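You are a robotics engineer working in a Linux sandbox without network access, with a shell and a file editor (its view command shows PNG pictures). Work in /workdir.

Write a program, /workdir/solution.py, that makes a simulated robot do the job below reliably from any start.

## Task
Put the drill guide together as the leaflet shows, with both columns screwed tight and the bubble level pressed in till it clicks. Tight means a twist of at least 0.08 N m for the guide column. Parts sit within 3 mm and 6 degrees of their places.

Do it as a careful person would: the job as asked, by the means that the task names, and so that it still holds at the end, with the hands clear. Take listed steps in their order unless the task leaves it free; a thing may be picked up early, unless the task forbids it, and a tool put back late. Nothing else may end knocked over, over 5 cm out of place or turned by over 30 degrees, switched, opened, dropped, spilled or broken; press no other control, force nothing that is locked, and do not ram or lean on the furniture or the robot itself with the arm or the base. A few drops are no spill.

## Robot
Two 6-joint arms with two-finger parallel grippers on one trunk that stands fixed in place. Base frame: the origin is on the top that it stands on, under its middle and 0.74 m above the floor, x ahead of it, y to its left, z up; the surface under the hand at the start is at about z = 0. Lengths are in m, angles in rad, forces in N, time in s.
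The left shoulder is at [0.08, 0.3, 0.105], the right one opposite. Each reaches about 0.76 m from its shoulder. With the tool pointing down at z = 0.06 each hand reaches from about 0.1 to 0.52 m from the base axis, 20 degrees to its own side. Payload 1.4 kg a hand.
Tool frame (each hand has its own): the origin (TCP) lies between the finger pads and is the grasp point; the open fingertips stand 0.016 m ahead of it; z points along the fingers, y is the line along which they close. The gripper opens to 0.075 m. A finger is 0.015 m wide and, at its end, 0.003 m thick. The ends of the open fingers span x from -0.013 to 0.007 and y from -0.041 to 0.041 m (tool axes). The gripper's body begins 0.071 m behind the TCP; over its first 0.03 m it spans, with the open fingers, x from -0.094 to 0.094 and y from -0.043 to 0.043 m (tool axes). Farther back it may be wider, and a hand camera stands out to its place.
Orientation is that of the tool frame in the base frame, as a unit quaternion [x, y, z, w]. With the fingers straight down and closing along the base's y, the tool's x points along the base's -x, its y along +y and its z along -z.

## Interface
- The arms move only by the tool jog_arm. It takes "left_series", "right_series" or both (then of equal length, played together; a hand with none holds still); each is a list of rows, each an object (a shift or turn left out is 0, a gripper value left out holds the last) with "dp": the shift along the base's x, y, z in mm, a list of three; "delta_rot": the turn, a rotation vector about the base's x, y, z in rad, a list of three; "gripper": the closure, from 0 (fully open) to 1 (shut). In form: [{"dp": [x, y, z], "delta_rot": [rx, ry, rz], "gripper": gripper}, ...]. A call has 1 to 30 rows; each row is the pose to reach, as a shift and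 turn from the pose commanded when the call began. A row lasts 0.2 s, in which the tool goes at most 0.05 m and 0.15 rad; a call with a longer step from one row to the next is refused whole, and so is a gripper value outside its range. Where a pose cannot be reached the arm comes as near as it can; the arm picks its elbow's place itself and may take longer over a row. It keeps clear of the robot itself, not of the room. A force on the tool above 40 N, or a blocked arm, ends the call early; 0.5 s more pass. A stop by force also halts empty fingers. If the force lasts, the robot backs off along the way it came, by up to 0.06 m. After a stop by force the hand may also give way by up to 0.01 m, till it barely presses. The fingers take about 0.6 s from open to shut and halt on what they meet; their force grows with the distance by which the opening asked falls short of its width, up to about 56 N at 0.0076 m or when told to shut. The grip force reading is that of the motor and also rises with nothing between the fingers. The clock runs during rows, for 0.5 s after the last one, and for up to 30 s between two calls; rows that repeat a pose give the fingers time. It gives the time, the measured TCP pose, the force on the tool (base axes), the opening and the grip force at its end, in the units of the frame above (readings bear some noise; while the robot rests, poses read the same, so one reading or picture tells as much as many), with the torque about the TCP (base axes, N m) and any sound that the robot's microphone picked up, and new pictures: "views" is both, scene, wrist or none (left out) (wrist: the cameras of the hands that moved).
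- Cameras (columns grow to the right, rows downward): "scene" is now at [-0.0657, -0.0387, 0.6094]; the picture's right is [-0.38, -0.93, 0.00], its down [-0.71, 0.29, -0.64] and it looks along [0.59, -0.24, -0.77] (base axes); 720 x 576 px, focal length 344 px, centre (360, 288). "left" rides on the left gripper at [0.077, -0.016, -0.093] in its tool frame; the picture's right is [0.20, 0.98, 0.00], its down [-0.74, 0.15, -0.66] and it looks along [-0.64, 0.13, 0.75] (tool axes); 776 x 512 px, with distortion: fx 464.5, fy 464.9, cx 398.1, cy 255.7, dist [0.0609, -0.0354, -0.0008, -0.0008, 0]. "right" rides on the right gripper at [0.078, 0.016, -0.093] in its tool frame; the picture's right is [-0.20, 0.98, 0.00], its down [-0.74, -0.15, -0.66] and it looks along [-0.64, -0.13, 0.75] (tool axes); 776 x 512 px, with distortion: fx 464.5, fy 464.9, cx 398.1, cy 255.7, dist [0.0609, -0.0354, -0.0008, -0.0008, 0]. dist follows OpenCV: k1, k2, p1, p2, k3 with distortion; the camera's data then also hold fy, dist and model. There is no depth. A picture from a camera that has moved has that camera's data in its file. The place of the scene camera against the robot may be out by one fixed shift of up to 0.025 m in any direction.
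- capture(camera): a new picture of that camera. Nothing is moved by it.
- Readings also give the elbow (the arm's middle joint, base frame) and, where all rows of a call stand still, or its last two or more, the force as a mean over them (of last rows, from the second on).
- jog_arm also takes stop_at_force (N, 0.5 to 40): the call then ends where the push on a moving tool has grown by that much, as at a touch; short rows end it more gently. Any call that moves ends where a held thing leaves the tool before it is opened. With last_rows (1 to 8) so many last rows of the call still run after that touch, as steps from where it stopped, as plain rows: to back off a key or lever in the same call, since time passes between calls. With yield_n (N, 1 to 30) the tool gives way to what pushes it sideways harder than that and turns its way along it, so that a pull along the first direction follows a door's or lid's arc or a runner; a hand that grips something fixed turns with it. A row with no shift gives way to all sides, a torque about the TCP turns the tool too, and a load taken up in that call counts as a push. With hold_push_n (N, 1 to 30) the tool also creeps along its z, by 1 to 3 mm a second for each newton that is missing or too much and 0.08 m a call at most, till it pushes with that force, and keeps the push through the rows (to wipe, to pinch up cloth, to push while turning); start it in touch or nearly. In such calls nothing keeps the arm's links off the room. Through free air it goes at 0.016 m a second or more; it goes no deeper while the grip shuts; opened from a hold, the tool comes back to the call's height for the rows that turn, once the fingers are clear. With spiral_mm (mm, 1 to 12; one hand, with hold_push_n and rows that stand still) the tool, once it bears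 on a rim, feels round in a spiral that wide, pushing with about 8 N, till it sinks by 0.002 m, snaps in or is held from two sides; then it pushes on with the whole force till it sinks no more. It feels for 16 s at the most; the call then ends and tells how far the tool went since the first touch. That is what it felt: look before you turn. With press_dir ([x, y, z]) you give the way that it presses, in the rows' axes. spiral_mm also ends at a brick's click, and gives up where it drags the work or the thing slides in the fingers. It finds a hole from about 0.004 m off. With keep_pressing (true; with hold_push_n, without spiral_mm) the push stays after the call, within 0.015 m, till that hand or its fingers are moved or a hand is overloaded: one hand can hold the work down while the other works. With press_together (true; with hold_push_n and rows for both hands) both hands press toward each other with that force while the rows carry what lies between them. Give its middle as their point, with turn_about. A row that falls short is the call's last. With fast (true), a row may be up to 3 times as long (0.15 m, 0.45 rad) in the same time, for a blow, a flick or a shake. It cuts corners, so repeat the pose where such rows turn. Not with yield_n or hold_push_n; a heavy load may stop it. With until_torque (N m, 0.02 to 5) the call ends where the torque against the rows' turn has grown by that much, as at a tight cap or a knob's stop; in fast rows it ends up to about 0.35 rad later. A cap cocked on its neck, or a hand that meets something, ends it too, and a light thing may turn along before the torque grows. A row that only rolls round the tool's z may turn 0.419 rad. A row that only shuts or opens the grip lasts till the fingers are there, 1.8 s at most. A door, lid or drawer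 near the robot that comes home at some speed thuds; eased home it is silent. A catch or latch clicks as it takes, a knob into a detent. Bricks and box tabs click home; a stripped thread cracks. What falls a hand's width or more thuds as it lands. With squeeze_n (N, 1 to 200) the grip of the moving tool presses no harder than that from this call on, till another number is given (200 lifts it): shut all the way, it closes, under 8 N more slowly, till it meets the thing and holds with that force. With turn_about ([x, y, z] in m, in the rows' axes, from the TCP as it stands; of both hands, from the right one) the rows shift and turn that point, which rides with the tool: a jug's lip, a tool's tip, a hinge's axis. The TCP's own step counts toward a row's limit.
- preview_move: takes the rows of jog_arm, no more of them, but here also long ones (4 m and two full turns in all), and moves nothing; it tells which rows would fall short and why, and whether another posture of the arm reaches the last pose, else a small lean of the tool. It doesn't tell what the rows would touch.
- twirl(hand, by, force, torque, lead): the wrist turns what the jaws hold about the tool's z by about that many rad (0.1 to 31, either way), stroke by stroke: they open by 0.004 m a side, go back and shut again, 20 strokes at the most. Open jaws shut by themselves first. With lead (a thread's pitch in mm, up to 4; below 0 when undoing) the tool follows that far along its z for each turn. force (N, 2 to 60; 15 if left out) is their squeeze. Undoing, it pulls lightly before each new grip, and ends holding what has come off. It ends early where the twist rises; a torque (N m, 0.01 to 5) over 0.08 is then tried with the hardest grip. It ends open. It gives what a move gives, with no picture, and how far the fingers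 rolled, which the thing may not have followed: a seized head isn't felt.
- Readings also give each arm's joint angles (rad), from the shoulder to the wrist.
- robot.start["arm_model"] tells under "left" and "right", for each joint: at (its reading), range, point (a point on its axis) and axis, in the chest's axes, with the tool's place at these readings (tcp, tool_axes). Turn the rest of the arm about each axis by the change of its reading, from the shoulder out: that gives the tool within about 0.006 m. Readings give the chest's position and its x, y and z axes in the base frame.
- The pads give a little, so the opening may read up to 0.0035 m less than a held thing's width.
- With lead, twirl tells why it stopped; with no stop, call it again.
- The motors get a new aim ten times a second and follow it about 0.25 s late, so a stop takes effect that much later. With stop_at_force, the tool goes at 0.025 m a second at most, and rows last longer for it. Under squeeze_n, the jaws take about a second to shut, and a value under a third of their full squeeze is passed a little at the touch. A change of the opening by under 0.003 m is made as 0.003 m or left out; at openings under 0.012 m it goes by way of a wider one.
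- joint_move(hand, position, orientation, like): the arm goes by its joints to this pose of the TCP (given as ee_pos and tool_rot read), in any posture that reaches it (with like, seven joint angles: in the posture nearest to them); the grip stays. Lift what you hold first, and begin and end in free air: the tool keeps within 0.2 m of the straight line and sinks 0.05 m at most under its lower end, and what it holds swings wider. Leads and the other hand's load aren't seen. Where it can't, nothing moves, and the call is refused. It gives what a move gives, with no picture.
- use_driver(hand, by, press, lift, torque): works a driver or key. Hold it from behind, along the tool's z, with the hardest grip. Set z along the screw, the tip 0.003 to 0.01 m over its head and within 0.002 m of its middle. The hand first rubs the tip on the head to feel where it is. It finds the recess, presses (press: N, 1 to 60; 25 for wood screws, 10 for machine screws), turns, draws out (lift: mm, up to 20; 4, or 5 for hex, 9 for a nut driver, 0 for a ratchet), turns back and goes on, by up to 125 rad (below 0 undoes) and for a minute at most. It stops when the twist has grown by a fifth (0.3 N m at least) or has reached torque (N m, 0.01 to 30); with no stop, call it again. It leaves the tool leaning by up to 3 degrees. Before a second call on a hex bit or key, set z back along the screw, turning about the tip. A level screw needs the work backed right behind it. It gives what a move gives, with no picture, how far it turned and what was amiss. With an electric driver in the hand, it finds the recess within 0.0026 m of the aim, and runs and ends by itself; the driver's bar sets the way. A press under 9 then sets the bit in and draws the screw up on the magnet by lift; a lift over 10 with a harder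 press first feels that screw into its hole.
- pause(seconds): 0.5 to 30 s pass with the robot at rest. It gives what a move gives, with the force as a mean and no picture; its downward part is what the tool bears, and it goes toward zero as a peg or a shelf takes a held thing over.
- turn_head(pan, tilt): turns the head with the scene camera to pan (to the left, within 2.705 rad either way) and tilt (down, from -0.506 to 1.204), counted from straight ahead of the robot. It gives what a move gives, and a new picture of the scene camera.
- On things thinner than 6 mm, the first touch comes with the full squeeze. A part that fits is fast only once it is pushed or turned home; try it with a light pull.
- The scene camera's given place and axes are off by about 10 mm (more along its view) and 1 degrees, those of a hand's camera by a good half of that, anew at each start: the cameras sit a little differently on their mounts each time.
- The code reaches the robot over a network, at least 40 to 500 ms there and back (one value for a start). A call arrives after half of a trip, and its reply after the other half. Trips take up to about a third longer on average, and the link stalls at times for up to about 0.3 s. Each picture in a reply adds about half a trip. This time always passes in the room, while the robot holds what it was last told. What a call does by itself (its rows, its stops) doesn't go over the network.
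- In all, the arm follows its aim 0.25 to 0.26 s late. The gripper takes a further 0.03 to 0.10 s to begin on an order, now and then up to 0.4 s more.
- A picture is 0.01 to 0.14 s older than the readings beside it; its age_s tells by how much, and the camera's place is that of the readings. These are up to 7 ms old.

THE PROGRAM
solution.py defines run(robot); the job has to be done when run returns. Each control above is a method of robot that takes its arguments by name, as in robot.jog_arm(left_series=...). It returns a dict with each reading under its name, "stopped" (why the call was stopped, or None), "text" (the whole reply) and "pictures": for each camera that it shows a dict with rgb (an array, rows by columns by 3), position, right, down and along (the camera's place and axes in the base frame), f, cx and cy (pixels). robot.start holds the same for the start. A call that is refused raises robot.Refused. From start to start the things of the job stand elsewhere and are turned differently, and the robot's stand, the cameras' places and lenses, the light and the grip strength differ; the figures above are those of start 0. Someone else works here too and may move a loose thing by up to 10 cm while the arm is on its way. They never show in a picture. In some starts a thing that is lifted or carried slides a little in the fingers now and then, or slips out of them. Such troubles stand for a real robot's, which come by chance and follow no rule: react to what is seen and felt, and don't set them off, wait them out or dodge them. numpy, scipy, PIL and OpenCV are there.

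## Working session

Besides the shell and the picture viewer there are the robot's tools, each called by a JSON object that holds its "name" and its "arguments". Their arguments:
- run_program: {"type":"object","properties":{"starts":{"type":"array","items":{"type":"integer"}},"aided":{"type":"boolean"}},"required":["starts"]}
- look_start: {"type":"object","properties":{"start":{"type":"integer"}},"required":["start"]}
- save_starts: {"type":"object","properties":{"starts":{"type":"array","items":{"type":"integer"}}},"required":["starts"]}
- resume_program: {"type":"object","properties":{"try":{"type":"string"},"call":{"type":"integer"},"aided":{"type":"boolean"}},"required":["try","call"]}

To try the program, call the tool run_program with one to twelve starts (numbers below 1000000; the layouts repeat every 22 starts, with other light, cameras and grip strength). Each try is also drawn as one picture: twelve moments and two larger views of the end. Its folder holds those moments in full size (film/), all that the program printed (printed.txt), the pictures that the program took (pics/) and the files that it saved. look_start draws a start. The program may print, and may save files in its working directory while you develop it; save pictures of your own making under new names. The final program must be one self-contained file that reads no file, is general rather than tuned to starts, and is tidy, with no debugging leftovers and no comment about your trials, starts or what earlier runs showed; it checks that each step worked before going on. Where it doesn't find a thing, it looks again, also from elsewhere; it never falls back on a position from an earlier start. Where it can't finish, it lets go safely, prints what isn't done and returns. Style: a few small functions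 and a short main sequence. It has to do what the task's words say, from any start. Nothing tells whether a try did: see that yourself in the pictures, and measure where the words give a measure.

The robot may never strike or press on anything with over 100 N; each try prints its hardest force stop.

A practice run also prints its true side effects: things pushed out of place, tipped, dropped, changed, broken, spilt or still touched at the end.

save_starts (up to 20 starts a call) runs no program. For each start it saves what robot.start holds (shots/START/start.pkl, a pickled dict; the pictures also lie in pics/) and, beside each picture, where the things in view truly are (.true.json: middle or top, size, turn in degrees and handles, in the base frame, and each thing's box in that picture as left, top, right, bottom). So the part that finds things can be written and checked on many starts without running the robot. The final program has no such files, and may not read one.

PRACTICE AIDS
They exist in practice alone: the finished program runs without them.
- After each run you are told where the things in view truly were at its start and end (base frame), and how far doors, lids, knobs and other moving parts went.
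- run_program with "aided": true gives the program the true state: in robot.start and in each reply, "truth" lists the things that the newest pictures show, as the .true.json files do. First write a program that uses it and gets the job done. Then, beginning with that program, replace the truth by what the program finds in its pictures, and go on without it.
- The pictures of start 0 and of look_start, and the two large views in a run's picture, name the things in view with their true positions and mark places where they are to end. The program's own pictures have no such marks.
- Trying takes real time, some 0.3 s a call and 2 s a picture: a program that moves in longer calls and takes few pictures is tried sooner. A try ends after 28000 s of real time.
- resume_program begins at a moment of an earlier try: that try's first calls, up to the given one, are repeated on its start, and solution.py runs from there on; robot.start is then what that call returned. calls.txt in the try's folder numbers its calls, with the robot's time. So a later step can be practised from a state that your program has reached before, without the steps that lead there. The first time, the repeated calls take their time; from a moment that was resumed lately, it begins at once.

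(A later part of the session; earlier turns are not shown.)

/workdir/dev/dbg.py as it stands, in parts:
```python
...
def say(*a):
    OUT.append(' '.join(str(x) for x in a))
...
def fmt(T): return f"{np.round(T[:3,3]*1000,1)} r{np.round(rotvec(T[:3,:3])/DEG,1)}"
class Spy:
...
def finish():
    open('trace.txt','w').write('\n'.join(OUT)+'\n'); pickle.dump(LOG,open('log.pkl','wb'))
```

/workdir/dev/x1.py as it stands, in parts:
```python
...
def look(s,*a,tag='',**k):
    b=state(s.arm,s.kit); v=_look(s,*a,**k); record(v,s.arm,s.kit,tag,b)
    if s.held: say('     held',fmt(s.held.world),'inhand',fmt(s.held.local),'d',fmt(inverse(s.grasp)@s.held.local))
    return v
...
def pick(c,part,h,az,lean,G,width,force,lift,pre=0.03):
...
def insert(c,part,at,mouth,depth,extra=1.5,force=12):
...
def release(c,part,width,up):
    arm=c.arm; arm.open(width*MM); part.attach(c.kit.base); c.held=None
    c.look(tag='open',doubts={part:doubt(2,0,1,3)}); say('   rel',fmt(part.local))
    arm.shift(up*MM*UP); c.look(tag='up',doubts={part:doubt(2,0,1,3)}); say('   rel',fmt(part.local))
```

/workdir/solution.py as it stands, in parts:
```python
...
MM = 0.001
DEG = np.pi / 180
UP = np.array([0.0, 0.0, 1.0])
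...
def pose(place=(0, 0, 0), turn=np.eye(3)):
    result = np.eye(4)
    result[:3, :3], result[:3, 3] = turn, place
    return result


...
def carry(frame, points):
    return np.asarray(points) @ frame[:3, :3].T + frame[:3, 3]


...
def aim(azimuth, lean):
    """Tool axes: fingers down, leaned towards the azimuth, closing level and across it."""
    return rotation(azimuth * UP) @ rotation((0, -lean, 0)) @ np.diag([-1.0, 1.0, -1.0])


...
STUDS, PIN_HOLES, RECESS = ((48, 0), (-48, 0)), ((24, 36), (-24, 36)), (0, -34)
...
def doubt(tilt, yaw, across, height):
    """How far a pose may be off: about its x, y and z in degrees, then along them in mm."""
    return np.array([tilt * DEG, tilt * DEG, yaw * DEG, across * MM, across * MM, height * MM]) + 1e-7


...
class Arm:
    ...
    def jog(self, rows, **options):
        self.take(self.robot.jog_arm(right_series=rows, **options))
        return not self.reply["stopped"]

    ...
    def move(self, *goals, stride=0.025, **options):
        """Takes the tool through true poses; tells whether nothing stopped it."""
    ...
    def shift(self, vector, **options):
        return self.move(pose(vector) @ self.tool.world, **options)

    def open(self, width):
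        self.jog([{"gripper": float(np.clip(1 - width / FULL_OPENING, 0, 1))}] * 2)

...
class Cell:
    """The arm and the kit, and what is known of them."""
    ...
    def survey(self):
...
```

```bash
cd /workdir && cat src/f_cell.py dev/dbg.py dev/x1.py dev/x2.py
```

```text
# ---------------------------------------------------------------- hand and eye together

SURVEY = (((0.41, -0.13, 0.12), 80, 10), ((0.35, -0.16, 0.12), 85, 5), ((0.26, -0.18, 0.12), 85, 5))


class Cell:
    """The arm and the kit, and what is known of them."""

    def __init__(self, robot):
        self.arm, self.kit = Arm(robot), Kit()
        self.held, self.grasp = None, None

    def survey(self):
        arm, kit = self.arm, self.kit
        arm.move(pose((0.40, -0.22, 0.13), aim(60 * DEG, 10 * DEG)))
        seen, read = [], []
        for place, azimuth, lean in SURVEY:
            arm.move(pose(place, aim(azimuth * DEG, lean * DEG)))
            if not seen:
                arm.picture().fit([arm.fingers], {arm.camera: doubt(0.5, 0.5, 4, 8)}, (40, 30, 20, 12, 6, 4, 3, 2), [])
                view = arm.picture()
                kit.board.local = upright(0.405, -0.135, 0)
                _, found = view.scan(kit.base, [], 0.12, np.arange(-12, 13, 4) * DEG, 5 * MM)
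                kit.board.local = found @ inverse(kit.base.local)
                view.fit([kit.base], {arm.tool: doubt(4, 4, 4, 4), kit.board: doubt(0, 3, 10, 0)}, (25, 20, 12, 8, 5, 3, 2))
                arm.learn()
            self.look(wide=True)
            seen.append(arm.tool.world[:3, 3])
            read.append(arm.read[:3, 3])
            self.align(np.array(seen), np.array(read))

    def align(self, seen, read):
        """Turns and shifts the map so that the seen places of the tool agree with the read ones."""
        a, b = ((p - p.mean(0)) @ (1, 1j, 0) for p in (seen, read))
        turn = upright(0, 0, 0, np.angle(np.vdot(a, b) + 1e-9))
        change = pose((read.mean(0) - carry(turn, seen.mean(0))) * (1, 1, 0)) @ turn
        for body in (self.kit.board, self.arm.tool):
            body.local = change @ body.local
        self.arm.learn()

    def look(self, wide=False, doubts=None):
        arm, kit = self.arm, self.kit
        view = arm.picture()
        loose = {b: doubt(0, 0.5, 0.7, 0) for b in kit.bodies if b.parent is kit.board}
        loose[arm.tool] = doubt(1, 1, 6, 4) if wide else doubt(0.6, 0.6, 2, 2)
        if self.held:
            self.held.local = self.grasp
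            loose[self.held] = doubt(2, 0.5, 0.5, 0.5)
        loose.update(doubts or {})
        if wide:
            view.fit(kit.bodies, {arm.tool: loose[arm.tool]}, (30, 22, 16, 10))
        view.fit(kit.bodies, loose, (10, 7, 4, 3, 2))
        arm.learn()
        return view



# ======================= dev harness =======================
import pickle, os, time, sys
np.set_printoptions(linewidth=220,suppress=True,precision=2)
LOG=[]; NPIC=[0]; OUT=[]
def say(*a):
    OUT.append(' '.join(str(x) for x in a))
def overlay(view,bodies,others=None,z=1):
    im=(255*(view.rgb[:,:,::-1].clip(0,255)/255.)**0.7).astype(np.uint8)
    if z!=1: im=cv2.resize(im,None,fx=z,fy=z,interpolation=cv2.INTER_CUBIC)
    for b in bodies:
        rows=view.outline(b,[o for o in (others or bodies) if o.blocks])
        if not len(rows): continue
        px,n,_=view.pixels(b,rows); f,_,w=view.match(b,rows,2); e=np.abs(((f-px)*n).sum(1))
        for u,ok in zip(px,(e<1.2)&(w>.1)): cv2.circle(im,tuple(np.int32(np.round(((u+.5)*z-.5)*16))),14,(0,255,0) if ok else (0,0,255),-1,cv2.LINE_AA,4)
    return im[::-1,::-1].copy()
def fmt(T): return f"{np.round(T[:3,3]*1000,1)} r{np.round(rotvec(T[:3,:3])/DEG,1)}"
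class Spy:
    def __init__(s,robot): s._r=robot; s.start=robot.start; s.Refused=robot.Refused; s.n=0
    def __getattr__(s,name):
        f=getattr(s._r,name)
        def call(**kw):
            r=f(**kw); s.n+=1
            if name=='capture': NPIC[0]+=1; s.truth=r.get('truth'); return r
            if 'right_ee_pos' not in r: say(f'  [{s.n}] {name}',r['text']); return r
            extra=[l for l in r['text'].split('\n') if not l.startswith(('left_','right_','chest','head','time_s','right joints','stops so'))]
            rows=kw.get('right_series'); d=''
            if rows: d=f"n{len(rows)} dp{np.round(rows[-1].get('dp',[0,0,0]),1)} dr{np.round(np.array(rows[-1].get('delta_rot',[0,0,0]))/DEG,1)}"+(f" g{rows[-1]['gripper']:.2f}" if 'gripper' in rows[-1] else '')
            o={k:(np.round(v,3) if not isinstance(v,str) else v) for k,v in kw.items() if k!='right_series'}
            say(f"  [{s.n}] t{r['time_s']:.0f} {name if name!='jog_arm' else ''}{d} {' '.join(f'{k}={v}' for k,v in o.items())} -> {np.round(np.array(r['right_ee_pos'])*1000,1)} F{np.array(r['right_wrist_force'])} M{np.array(r['right_moment'])} w{r['right_width']*1000:.1f} gf{r['right_finger_force']}",*(['>>']+extra if extra else []))
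            return r
        return call
def record(view,arm,kit,tag,before=None):
    bodies=kit.bodies
    im=overlay(view,bodies+[arm.fingers]); cv2.putText(im,f'{NPIC[0]} {tag}',(5,25),0,0.7,(0,255,255),2)
    cv2.imwrite(f'v{NPIC[0]:03d}.jpg',im,[cv2.IMWRITE_JPEG_QUALITY,85])
    LOG.append(dict(n=NPIC[0],tag=tag,before=before,after=state(arm,kit),read=arm.read,q=arm.angles,w=arm.fingers.width,truth=getattr(arm.robot,'truth',None)))
    say(f"  pic{NPIC[0]} {tag} tcp{np.round(arm.tool.world[:3,3]*1000,1)} off{np.round(arm.offset*1000,1)} sk{np.round(rotvec(arm.skew)/DEG,1)} "+' '.join(f"{b.name[:4]}{c}/{h:.2f}" for b,(c,h) in view.support.items() if c>=10))
def state(arm,kit):
    al=kit.bodies+[arm.tool,arm.camera]
    return [(b.name,al.index(b.parent) if b.parent else None,b.local.copy()) for b in al]
def finish():
    open('trace.txt','w').write('\n'.join(OUT)+'\n'); pickle.dump(LOG,open('log.pkl','wb'))
_look=Cell.look
def look(s,*a,tag='',**k):
    b=state(s.arm,s.kit); v=_look(s,*a,**k); record(v,s.arm,s.kit,tag,b)
    if s.held: say('     held',fmt(s.held.world),'inhand',fmt(s.held.local),'d',fmt(inverse(s.grasp)@s.held.local))
    return v
Cell.look=look
def pick(c,part,h,az,lean,G,width,force,lift,pre=0.03):
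    arm=c.arm; R=aim(az*DEG,lean*DEG)
    def goal(up=0): return pose(carry(part.world,(0,0,h*MM))+up*UP-R@np.array(G)*MM,R)
    arm.open(width*MM); arm.move(goal(pre)); c.look(tag='pre',wide=True)
    arm.move(goal(pre/2)); c.look(tag='pre2')
    arm.move(goal(),stride=.01); c.look(tag='at')
    say('   grasp err',fmt(inverse(goal())@arm.tool.world))
    arm.grip(force); c.look(tag='shut',doubts={part:doubt(2,1,1,.5)})
    part.attach(arm.tool); c.held=part; c.grasp=part.local.copy(); say('   grasp',fmt(part.local))
    arm.shift(lift*MM*UP,stride=.01); c.look(tag='lift')
def over(c,part,spot):
    T=part.world; ax=T[:3,2]; turn=rotation(np.cross(ax,UP))
    return pose(spot,turn)@pose(-T[:3,3])@c.arm.tool.world
def insert(c,part,at,mouth,depth,extra=1.5,force=12):
    arm=c.arm; base=c.kit.base
    spot=lambda h: carry(base.world,np.array([*at,mouth+h])*MM)
    arm.move(over(c,part,spot(25))); c.look(tag='over',wide=True)
    for k in range(5):
        arm.move(over(c,part,spot(2.5)),stride=.008); c.look(tag='servo')
        e=part.world[:3,3]-spot(2.5); say('   err',np.round(e*1000,2),np.round(part.world[:2,2]/DEG,2))
        if np.linalg.norm(e[:2])<.3*MM: break
    arm.shift(-(part.world[2,3]-spot(-depth-extra)[2])*UP,stride=.003,stop_at_force=force); c.look(tag='down')
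    say('   rel',fmt(inverse(base.world)@part.world))
def release(c,part,width,up):
    arm=c.arm; arm.open(width*MM); part.attach(c.kit.base); c.held=None
    c.look(tag='open',doubts={part:doubt(2,0,1,3)}); say('   rel',fmt(part.local))
    arm.shift(up*MM*UP); c.look(tag='up',doubts={part:doubt(2,0,1,3)}); say('   rel',fmt(part.local))
def main(robot):
    c=Cell(robot); arm=c.arm; kit=c.kit; c.survey(); say('board',fmt(kit.board.local))
    p=kit.parts['bushing'][0]; pick(c,p,23.5,80,0,(-1.5,0,9),45,30,60)
    arm.move(pose((.33,-.2,.11),aim(80*DEG,0)))
    insert(c,p,(0,0),30,15); release(c,p,40,50)
    for p,at in zip(kit.parts['pin'],PIN_HOLES):
        arm.move(pose((.33,-.2,.12),aim(80*DEG,0)))
        pick(c,p,33,80,0,(-2,0,6),30,30,60)
        insert(c,p,at,30,14); release(c,p,28,50)
    p=kit.parts['level'][0]
    arm.move(pose((.48,-.2,.1),aim(40*DEG,18*DEG)))
    pick(c,p,13,30,18,(-1,0,10),36,30,70)
    arm.move(pose((.44,-.16,.1),aim(75*DEG,18*DEG)))
    insert(c,p,RECESS,30,7); release(c,p,30,30)
    arm.open(0.004)
    R=aim(75*DEG,0); top=lambda h: pose(carry(p.world,(0,0,(15+h)*MM))-R@np.array([0,0,.0155]),R)
    arm.move(top(6)); c.look(tag='above'); arm.move(top(2)); 
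    for k in range(8):
        arm.shift(-2*MM*UP); c.look(tag='press')
    arm.shift(.04*UP); arm.open(.06); c.look(tag='end',doubts={p:doubt(2,0,1,3)}); say('   rel',fmt(p.local))
def run(robot):
    try: main(Spy(robot))
    finally: finish()
```

```bash
cd /workdir && cat dev/mont.py && python dev/mont.py dev/m1.png 3 0.75 runs/006_start17/v00[3-9].jpg runs/006_start17/v01[0-1].jpg; ls runs/006_start17; cat shots/17/pics/*right*.true.json | head -80
```

```text
import cv2,numpy as np,sys
def mont(ims,cols,scale=1.0):
    h=max(i.shape[0] for i in ims); w=max(i.shape[1] for i in ims)
    rows=(len(ims)+cols-1)//cols
    M=np.zeros((rows*h,cols*w,3),np.uint8)
    for k,i in enumerate(ims):
        r,c=divmod(k,cols); M[r*h:r*h+i.shape[0],c*w:c*w+i.shape[1]]=i
    if scale!=1: M=cv2.resize(M,None,fx=scale,fy=scale,interpolation=cv2.INTER_AREA if scale<1 else cv2.INTER_CUBIC)
    return M
if __name__=='__main__':
    out=sys.argv[1]; cols=int(sys.argv[2]); sc=float(sys.argv[3])
    ims=[]
    for f in sys.argv[4:]:
        i=cv2.imread(f); cv2.putText(i,f[-28:],(5,20),0,0.6,(0,255,255),2); ims.append(i)
    cv2.imwrite(out,mont(ims,cols,sc))
calls.txt
film
film.png
log.pkl
pics
printed.txt
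solution.py
trace.txt
v003.jpg
v004.jpg
v005.jpg
v006.jpg
v007.jpg
v008.jpg
v009.jpg
v010.jpg
v011.jpg
v012.jpg
v013.jpg
v014.jpg
v015.jpg
v016.jpg
v017.jpg
v018.jpg
v019.jpg
v020.jpg
v021.jpg
v022.jpg
v023.jpg
v024.jpg
v025.jpg
v026.jpg
v027.jpg
v028.jpg
v029.jpg
{"time_s": 0.0, "things": [{"name": "drill guide base", "centre": [0.4, -0.105, 0.033], "size": [0.15, 0.1, 0.042], "yaw": 0.0, "tilt": 0, "foot_top_z": [0.012, 0.054], "box": [710, -8, 796, 183]}, {"name": "guide bushing", "centre": [0.185, -0.197, 0.026], "size": [0.025, 0.025, 0.027], "yaw": 0.0, "tilt": 0, "foot_top_z": [0.012, 0.039]}, {"name": "fence pin", "centre": [0.237, -0.197, 0.033], "size": [0.012, 0.012, 0.042], "yaw": 0.0, "tilt": 0, "foot_top_z": [0.012, 0.054]}, {"name": "fence pin", "centre": [0.283, -0.197, 0.033], "size": [0.012, 0.012, 0.042], "yaw": 0.0, "tilt": 0, "foot_top_z": [0.012, 0.054]}, {"name": "return spring", "centre": [0.212, -0.133, 0.047], "size": [0.023, 0.023, 0.07], "yaw": 0.0, "tilt": 0, "foot_top_z": [0.012, 0.082]}, {"name": "return spring", "centre": [0.277, -0.133, 0.047], "size": [0.023, 0.023, 0.07], "yaw": 0.0, "tilt": 0, "foot_top_z": [0.012, 0.082]}, {"name": "guide carriage", "centre": [0.58, -0.147, 0.024], "size": [0.132, 0.038, 0.024], "yaw": 0.0, "tilt": 0, "foot_top_z": [0.012, 0.036], "box": [654, 210, 757, 334]}, {"name": "drill spindle", "centre": [0.6, -0.066, 0.079], "size": [0.028, 0.028, 0.126], "yaw": 0.0, "tilt": 1, "foot_top_z": [0.016, 0.142]}, {"name": "bubble level", "centre": [0.54, -0.203, 0.02], "size": [0.018, 0.018, 0.015], "yaw": 0.0, "tilt": 0, "foot_top_z": [0.012, 0.027]}, {"name": "guide column", "centre": [0.175, -0.07, 0.087], "size": [0.016, 0.016, 0.15], "yaw": 0.0, "tilt": 0, "foot_top_z": [0.012, 0.162]}, {"name": "guide column",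 "centre": [0.25, -0.07, 0.087], "size": [0.016, 0.016, 0.15], "yaw": 0.0, "tilt": 0, "foot_top_z": [0.012, 0.162]}, {"name": "drill guide leaflet", "centre": [0.479, 0.143, 0.133], "size": [0.42, 0.193, 0.265], "yaw": -7.0, "tilt": 0, "foot_top_z": [0.0, 0.265]}, {"name": "drill guide parts board", "centre": [0.4, -0.135, 0.013], "size": [0.5, 0.22, 0.026], "yaw": 0.0, "tilt": 0, "foot_top_z": [0.0, 0.026], "box": [493, -8, 796, 381]}, {"name": "bit stand", "centre": [0.6, -0.067, 0.043], "size": [0.052, 0.052, 0.062], "yaw": 0.0, "tilt": 0, "foot_top_z": [0.012, 0.074], "box": [764, 274, 796, 348]}]}
```

View /workdir/dev/m1.png

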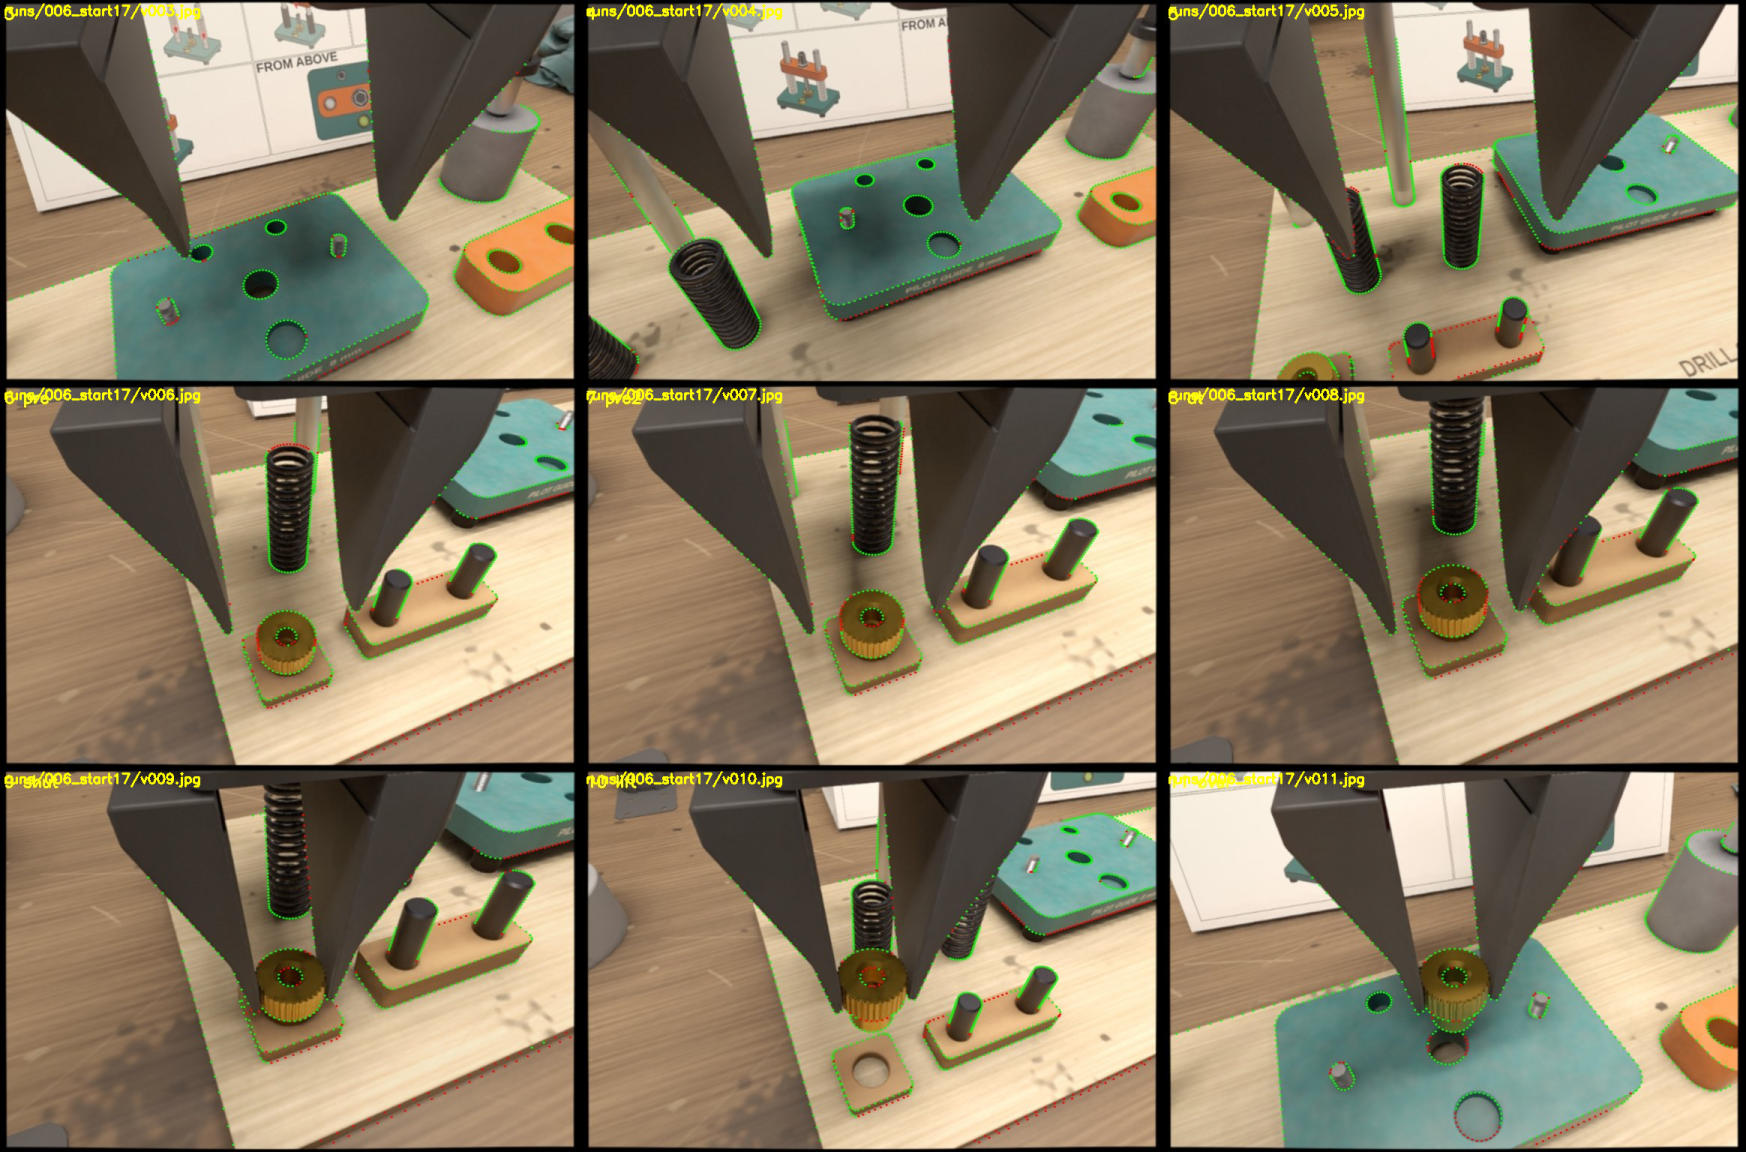

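```bash
cd /workdir && python dev/mont.py dev/m1.png 3 0.75 runs/006_start17/v01[3-6].jpg runs/006_start17/v02[0-2].jpg runs/006_start17/v02[79].jpg
```

```text
(no output)
```

View /workdir/dev/m1.png

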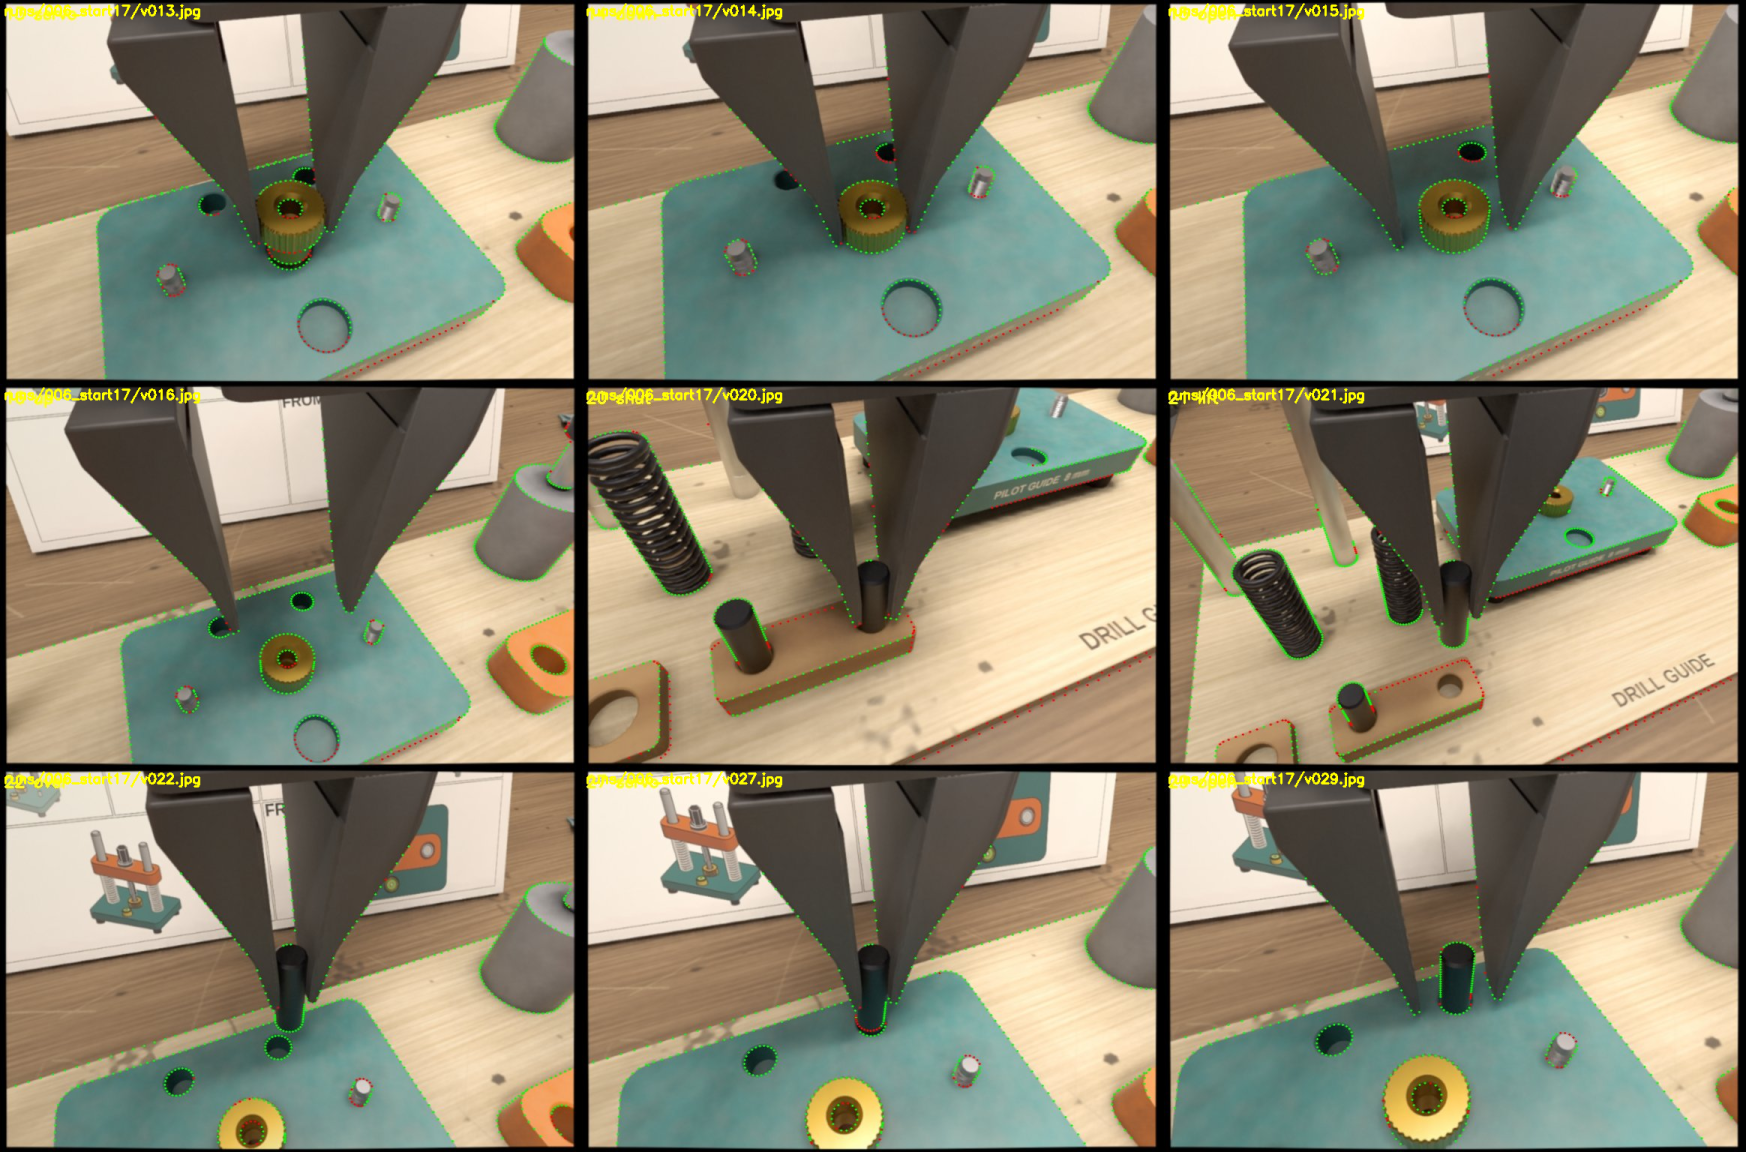

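```bash
cd /workdir && cat > dev/x2.py <<'EOF'
def main(robot):
    c=Cell(robot); arm=c.arm; kit=c.kit; c.survey(); say('board',fmt(kit.board.local))
    p=kit.parts['level'][0]
    arm.move(pose((.33,-.22,.12),aim(60*DEG,10*DEG)))
    arm.move(pose((.48,-.2,.1),aim(40*DEG,18*DEG)))
    pick(c,p,13,30,18,(-1,0,10),36,30,70)
    arm.move(pose((.44,-.16,.1),aim(75*DEG,18*DEG)))
    insert(c,p,RECESS,30,7); release(c,p,30,30)
    arm.open(0.004)
    R=aim(75*DEG,0); top=lambda h: pose(carry(p.world,(0,0,(15+h)*MM))-R@np.array([0,0,.0155]),R)
    arm.move(top(8)); c.look(tag='above'); arm.move(top(3)); c.look(tag='above')
    for k in range(1,9):
        arm.jog([{'dp':[0,0,-3]}]*2); c.look(tag='press')
    arm.shift(.04*UP); arm.open(.06); c.look(tag='end',doubts={p:doubt(2,0,1,3)}); say('   rel',fmt(p.local))
def run(robot):
    try: main(Spy(robot))
    finally: finish()
EOF
cat > b.sh <<'EOF'
#!/bin/bash
# dev build: b.sh dev/xN.py
cd /workdir && cat src/[a-f]_*.py dev/dbg.py dev/x1.py "$@" > solution.py && python -m py_compile solution.py
EOF
chmod +x b.sh; ./b.sh dev/x2.py
```

```text
(no output)
```

{"name": "run_program", "arguments": {"starts": [17]}}

```text
start 17: the program ran to its end; ended at 68 s after 61 calls; force stops 0; side effects: none; picture: runs/007_start17/film.png
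truly, at the start (base frame, m): drill guide base middle [0.4, -0.105, 0.033], turned 0.0 degrees; guide bushing middle [0.185, -0.197, 0.026], turned 0.0 degrees; fence pin middle [0.237, -0.197, 0.033], turned 0.0 degrees; fence pin middle [0.283, -0.197, 0.033], turned 0.0 degrees; return spring middle [0.212, -0.133, 0.047], turned 0.0 degrees; return spring middle [0.277, -0.133, 0.047], turned 0.0 degrees; guide carriage middle [0.58, -0.147, 0.024], turned 0.0 degrees; drill spindle middle [0.6, -0.066, 0.079], turned 0.0 degrees; bubble level middle [0.54, -0.203, 0.02], turned 0.0 degrees; guide column middle [0.175, -0.07, 0.087], turned 0.0 degrees; guide column middle [0.25, -0.07, 0.087], turned 0.0 degrees; drill guide leaflet middle [0.479, 0.143, 0.133], turned -7.0 degrees; drill guide parts board middle [0.4, -0.135, 0.013], turned 0.0 degrees; bit stand middle [0.6, -0.067, 0.043], turned 0.0 degrees
truly, at the end (base frame, m): drill guide base middle [0.4, -0.105, 0.033], turned 0.0 degrees; guide bushing middle [0.185, -0.197, 0.026], turned 0.0 degrees; fence pin middle [0.237, -0.197, 0.033], turned 0.0 degrees; fence pin middle [0.283, -0.197, 0.033], turned 0.0 degrees; return spring middle [0.212, -0.133, 0.047], turned 0.0 degrees; return spring middle [0.277, -0.133, 0.047], turned 0.0 degrees; guide carriage middle [0.58, -0.147, 0.024], turned 0.0 degrees; drill spindle middle [0.6, -0.066, 0.079], turned 0.0 degrees; bubble level middle [0.4, -0.139, 0.044], turned 43.0 degrees; guide column middle [0.175, -0.07, 0.087], turned 0.0 degrees; guide column middle [0.25, -0.07, 0.087], turned 0.0 degrees; drill guide parts board middle [0.4, -0.135, 0.013], turned 0.0 degrees; drill guide leaflet middle [0.479, 0.143, 0.133], turned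 -7.0 degrees; bit stand middle [0.6, -0.067, 0.043], turned 0.0 degrees
```

```bash
cd /workdir && tail -n +9 runs/007_start17/trace.txt | cut -c1-210; ls runs/007_start17/v*; python dev/mont.py dev/m1.png 3 0.75 runs/007_start17/v00[689].jpg runs/007_start17/v01[1357].jpg runs/007_start17/v02[08].jpg
```

```text
  [10] t13 n5 dp[ 69.9 -41.8   0.8] dr[  5.4  -1.3 -25.6]  -> [ 331.5 -223.5  122.9] F[1.4 0.2 1.5] M[-0.01  0.   -0.01] w75.0 gf0.0
  [11] t15 n8 dp[149.2  22.2 -20.9] dr[  7.2  -4.4 -20.1]  -> [ 480.3 -199.6  102.2] F[-3.4  0.1 -0.9] M[-0.01 -0.01  0.  ] w75.0 gf0.1
  [12] t17 n2 dp[0 0 0] dr[0. 0. 0.] g0.52  -> [ 480.3 -199.1  101.8] F[0.4 0.3 0.4] M[0.   0.03 0.  ] w36.0 gf0.0
  [13] t18 n4 dp[ 57.9  -5.  -35.6] dr[  0.3   0.1 -10.1]  -> [ 537.7 -204.4   65.8] F[-7.2 -1.  -0.6] M[0.01 0.   0.01] w36.0 gf0.1
  pic6 pre tcp[ 536.8 -202.9   65.4] off[-0.9  1.5 -0.4] sk[ 0.9  1.6 -2. ] boar38/1.00 base11/1.00 leve58/0.69 carr200/0.99 stan57/0.96
  [15] t20 n2 dp[  1.1   0.3 -16.2] dr[-1.6 -0.3 -0.3]  -> [ 539.1 -204.9   50.8] F[ 0.9 -0.3  1.4] M[0.05 0.03 0.03] w36.0 gf0.1
  pic7 pre2 tcp[ 538.5 -205.9   50.2] off[-0.6 -1.  -0.6] sk[ 0.8  1.6 -2.2] boar36/1.00 leve58/0.69 carr181/0.99 stan55/0.98
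  [17] t22 n3 dp[ -0.4   3.4 -16. ] dr[-0.1 -0.4  0.3]  -> [ 538.5 -200.8   34.4] F[ 0.9  0.  -0.1] M[ 0.04  0.01 -0.07] w36.0 gf0.0
  pic8 at tcp[ 537.7 -202.    33.4] off[-0.8 -1.2 -1. ] sk[ 0.8  1.6 -2.2] boar32/1.00 leve58/0.71 carr164/1.00 stan48/0.98
   grasp err [0.4 0.5 0.7] r[ 0.3  0.3 -0. ]
  [19] t25 n4 dp[0 0 0] dr[0. 0. 0.] g1.00 squeeze_n=30 -> [ 538.9 -201.7   34.2] F[2.8 1.6 1.9] M[ 0.04  0.03 -0.01] w16.6 gf27.1
  pic9 shut tcp[ 537.9 -202.    33.2] off[-1.  -0.3 -1. ] sk[ 0.7  1.6 -2.1] boar34/1.00 leve29/0.66 carr123/0.99 stan66/0.95 spin12/0.83
   grasp [ 2.5 -0.2 21.5] r[  42.9 -157.    -5.7]
  [21] t28 n9 dp[ 0.  0. 70.] dr[0. 0. 0.]  -> [ 538.1 -201.2  104.1] F[-3.1 -1.1 -2. ] M[ 0.03 -0.01 -0.02] w16.6 gf27.2
  pic10 lift tcp[ 537.8 -201.6  103.4] off[-0.3 -0.4 -0.7] sk[ 0.8  1.6 -2.3] boar45/1.00 leve29/0.66 carr175/0.99 stan115/0.99 spin130/0.55
     held [ 541.6 -199.8   82.1] r[ 0.2 -0.1 -0.6] inhand [ 2.5 -0.2 21.5] r[  42.8 -156.9   -5.9] d [-0. -0. -0.] r[-0.2  0.   0. ]
  [23] t31 n8 dp[-97.8  41.6  -3.4] dr[-1.   0.9 45.2]  -> [ 441.2 -160.2   99.5] F[3.3 0.8 0.7] M[-0.02  0.03 -0.02] w16.6 gf27.6
  [24] t32 n3 dp[-40.6  22.8 -10.5] dr[-0.2 -0.8  0. ]  -> [ 399.6 -136.7   88.5] F[2.  1.6 0.4] M[0.   0.   0.02] w16.6 gf26.8
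  pic11 over tcp[ 398.3 -135.8   86.5] off[-1.3  0.9 -2. ] sk[ 0.2  1.4 -2.3] boar27/1.00 base282/0.85 leve29/0.66 carr117/0.98 stan115/0.99 spin72/0.93
     held [ 399.8 -132.    65.2] r[-0.  -0.1 44.8] inhand [ 2.6 -0.2 21.5] r[  42.9 -157.2   -5.7] d [ 0.  -0.1 -0. ] r[ 0.1 -0.2  0. ]
  [26] t35 n4 dp[  1.4  -2.5 -20.7] dr[ 0.   0.1 -0. ]  -> [ 400.6 -139.    70.4] F[-0.4  0.4  0.9] M[ 0.    0.04 -0.07] w16.6 gf27.7
  pic12 servo tcp[ 399.4 -137.8   68.8] off[-1.2  1.2 -1.6] sk[ 0.1  1.5 -2.2] boar20/1.00 base255/0.82 leve29/0.66 carr108/0.99 stan106/0.99 spin32/0.88
     held [ 401.  -134.    47.6] r[-0.1 -0.1 44.6] inhand [ 2.6 -0.2 21.5] r[  42.9 -157.1   -5.7] d [-0.  -0.1 -0. ] r[ 0.1 -0.1  0. ]
   err [-0.16  0.57  3.06] [-0.16  0.01]
  [28] t36 n2 dp[ 0.2 -0.6 -3.1] dr[ 0.   0.2 -0. ]  -> [ 401.2 -139.1   67.3] F[-0.4 -0.1 -0.3] M[-0.01  0.02  0.01] w16.6 gf26.8
  pic13 servo tcp[ 399.8 -137.7   65.8] off[-1.4  1.4 -1.5] sk[ 0.1  1.4 -2.2] boar18/1.00 base253/0.81 leve28/0.64 carr105/0.99 stan104/0.97 spin30/0.87
     held [ 401.3 -133.9   44.5] r[ 0.1  0.1 44.6] inhand [ 2.6 -0.2 21.5] r[  43.  -156.9   -5.2] d [-0. -0. -0.] r[0.3 0.1 0. ]
   err [0.14 0.68 0.05] [ 0.15 -0.02]
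  [30] t38 n2 dp[-0.2 -0.7 -0.1] dr[-0.  -0.2 -0. ]  -> [ 401.1 -139.7   66.8] F[-0.3  0.2  0.6] M[ 0.    0.05 -0.04] w16.6 gf27.3
  pic14 servo tcp[ 399.5 -138.5   65.2] off[-1.6  1.2 -1.6] sk[ 0.1  1.5 -2.2] boar18/1.00 base250/0.84 leve28/0.64 carr106/0.99 stan102/0.97 spin28/0.86
     held [ 401.  -134.8   43.9] r[-0.1  0.1 44.6] inhand [ 2.5 -0.2 21.5] r[  42.9 -157.    -5.5] d [-0. -0. -0.] r[0.2 0.1 0. ]
   err [-0.1  -0.25 -0.57] [0.05 0.12]
  [32] t40 n5 dp[  0.    0.  -10.4] dr[0. 0. 0.] stop_at_force=12 -> [ 400.8 -139.9   63. ] F[-2.1  0.   0.4] M[-0.05  0.04  0.  ] w16.6 gf28.2 >> stopped in row 5 (right hand): the force on the tool changed by
  pic15 down tcp[ 399.4 -138.6   61.6] off[-1.4  1.3 -1.4] sk[ 0.1  1.5 -2.1] boar18/1.00 base241/0.83 leve11/0.09 carr102/0.99 stan101/0.97 spin26/0.81
     held [ 401.1 -134.7   40.4] r[ 0.  -0.4 44.6] inhand [ 2.5 -0.3 21.5] r[  42.9 -157.    -5.7] d [ 0.  -0.1  0. ] r[0. 0. 0.]
   rel [  0.1 -34.2  28.4] r[ 0.  -0.4 45.3]
  [34] t42 n2 dp[0 0 0] dr[0. 0. 0.] g0.60  -> [ 400.2 -140.2   62.8] F[0.9 2.  0.6] M[-0.02 -0.02 -0.05] w29.6 gf0.1
  pic16 open tcp[ 398.8 -139.1   60.9] off[-1.4  1.1 -1.9] sk[ 0.1  1.5 -2.1] boar13/1.00 base250/0.84 leve37/0.41 carr101/0.99 stan80/0.99 spin19/0.79
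   rel [ -0.5 -34.2  27.1] r[-0.5 -0.4 45.2]
  [36] t44 n3 dp[ 0.  0. 30.] dr[0. 0. 0.]  -> [ 400.8 -140.3   91.9] F[ 1.   0.3 -0.8] M[ 0.01  0.   -0.02] w29.6 gf0.1
  pic17 up tcp[ 398.9 -138.9   90. ] off[-1.9  1.4 -1.9] sk[ 0.1  1.4 -2.3] boar23/1.00 base274/0.89 leve39/0.74 carr132/0.98 stan96/0.99 spin66/0.94
   rel [  0.2 -33.3  28. ] r[-0.9  0.2 45.2]
  [38] t48 n2 dp[0 0 0] dr[0. 0. 0.] g0.95  -> [ 400.9 -140.3   93.2] F[ 0.5 -0.1  0.1] M[-0.02  0.   -0.01] w3.2 gf0.0
  [39] t50 n4 dp[  2.    5.4 -12.8] dr[-16.9   4.8  -0.5]  -> [ 402.6 -134.7   81.1] F[-0.9  0.1  0.8] M[0.   0.   0.02] w3.2 gf0.1
  pic18 above tcp[ 402.1 -134.5   79.5] off[-0.5  0.2 -1.6] sk[ 0.2  1.1 -2.6] boar17/1.00 base247/0.79 leve27/0.78 carr133/1.00 stan78/0.97
  [41] t51 n2 dp[-1.1  0.8 -6. ] dr[-0.4  0.5  0.2]  -> [ 402.  -134.4   74.6] F[-2.3 -1.2 -0.4] M[-0.02  0.01  0.03] w3.2 gf0.0
  pic19 above tcp[ 401.4 -134.5   73.3] off[-0.6 -0.1 -1.3] sk[ 0.1  0.9 -2.6] boar16/1.00 base245/0.79 leve25/0.84 carr119/1.00 stan56/0.95
  [43] t53 n2 dp[ 0  0 -3] dr[0. 0. 0.]  -> [ 401.6 -135.1   73.6] F[3.5 2.2 5.8] M[0.03 0.04 0.05] w3.2 gf0.1
  pic20 press tcp[ 401.2 -135.9   72.3] off[-0.4 -0.8 -1.3] sk[ 0.1  1.  -2.6] boar16/1.00 base246/0.78 leve20/0.60 carr121/1.00 stan55/0.96
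  [45] t54 n2 dp[ 0  0 -3] dr[0. 0. 0.]  -> [ 401.3 -136.7   71.1] F[-0.5 -1.   1.2] M[-0.07  0.   -0.04] w3.2 gf0.0
  pic21 press tcp[ 401.2 -136.7   70. ] off[-0.1 -0.  -1.1] sk[ 0.1  0.8 -2.5] boar14/1.00 base243/0.79 leve14/0.64 carr121/1.00 stan53/0.98
  [47] t56 n2 dp[ 0  0 -3] dr[0. 0. 0.]  -> [ 402.2 -135.6   69.1] F[2.  0.8 7.4] M[ 0.06 -0.02 -0.04] w3.2 gf0.0
  pic22 press tcp[ 401.7 -136.3   68.1] off[-0.5 -0.7 -1. ] sk[-0.   0.9 -2.6] boar14/0.93 base243/0.78 leve13/0.54 carr119/0.99 stan53/1.00
  [49] t58 n2 dp[ 0  0 -3] dr[0. 0. 0.]  -> [ 402.3 -136.    67.4] F[-0.4  0.5  9.2] M[0.02 0.02 0.  ] w3.2 gf0.1 >> heard: snap
  pic23 press tcp[ 401.3 -136.4   67. ] off[-1.  -0.4 -0.4] sk[ 0.   0.9 -2.5] boar14/0.93 base241/0.78 leve11/0.64 carr118/1.00 stan52/1.00
  [51] t59 n2 dp[ 0  0 -3] dr[0. 0. 0.]  -> [ 402.3 -136.6   66.6] F[ 2.2  1.8 15.4] M[ 0.06  0.12 -0.03] w3.2 gf0.2
  pic24 press tcp[ 401.1 -136.4   67. ] off[-1.2  0.2  0.4] sk[ 0.   0.8 -2.4] boar14/0.93 base241/0.79 leve11/0.73 carr119/1.00 stan53/1.00
  [53] t61 n2 dp[ 0  0 -3] dr[0. 0. 0.]  -> [ 402.2 -136.7   66.1] F[ 1.7  3.4 19.8] M[0.14 0.12 0.  ] w3.2 gf0.1
  pic25 press tcp[ 400.9 -136.3   67. ] off[-1.3  0.4  0.9] sk[ 0.1  0.7 -2.4] boar15/1.00 base241/0.78 leve11/0.73 carr120/1.00 stan54/0.98
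  [55] t63 n2 dp[ 0  0 -3] dr[0. 0. 0.]  -> [ 401.8 -136.9   65.6] F[-0.8  1.1 23.2] M[0.13 0.08 0.01] w3.2 gf0.1
  pic26 press tcp[ 400.8 -136.3   67. ] off[-1.   0.6  1.4] sk[-0.1  0.5 -2.5] boar15/1.00 base241/0.78 leve11/0.73 carr121/0.99 stan54/1.00
  [57] t64 n2 dp[ 0  0 -3] dr[0. 0. 0.]  -> [ 400.8 -137.8   64. ] F[ 0.6  2.7 26.2] M[0.19 0.11 0.02] w3.4 gf0.2
  pic27 press tcp[ 400.7 -136.3   67. ] off[-0.1  1.5  3. ] sk[ 0.3  0.2 -2.5] boar15/0.93 base241/0.79 leve11/0.73 carr122/0.99 stan54/1.00
  [59] t66 n3 dp[ 0.  0. 40.] dr[0. 0. 0.]  -> [ 402.1 -135.4   90. ] F[-2.7 -1.  -1.5] M[-0.01 -0.07  0.01] w3.2 gf0.0
  [60] t68 n2 dp[0 0 0] dr[0. 0. 0.] g0.20  -> [ 401.2 -133.9   90. ] F[-2.4 -1.8 -2.5] M[ 0.   -0.02  0.02] w59.6 gf0.0
  pic28 end tcp[ 400.3 -133.8   88.7] off[-0.9  0.1 -1.3] sk[ 0.1  1.  -2.6] boar19/0.89 base290/0.83 leve34/0.91 carr139/1.00 stan42/1.00
   rel [  0.3 -33.5  24.4] r[-0.5  0.3 45.2]
runs/007_start17/v003.jpg
runs/007_start17/v004.jpg
runs/007_start17/v005.jpg
runs/007_start17/v006.jpg
runs/007_start17/v007.jpg
runs/007_start17/v008.jpg
runs/007_start17/v009.jpg
runs/007_start17/v010.jpg
runs/007_start17/v011.jpg
runs/007_start17/v012.jpg
runs/007_start17/v013.jpg
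runs/007_start17/v014.jpg
runs/007_start17/v015.jpg
runs/007_start17/v016.jpg
runs/007_start17/v017.jpg
runs/007_start17/v018.jpg
runs/007_start17/v019.jpg
runs/007_start17/v020.jpg
runs/007_start17/v021.jpg
runs/007_start17/v022.jpg
runs/007_start17/v023.jpg
runs/007_start17/v024.jpg
runs/007_start17/v025.jpg
runs/007_start17/v026.jpg
runs/007_start17/v027.jpg
runs/007_start17/v028.jpg
```

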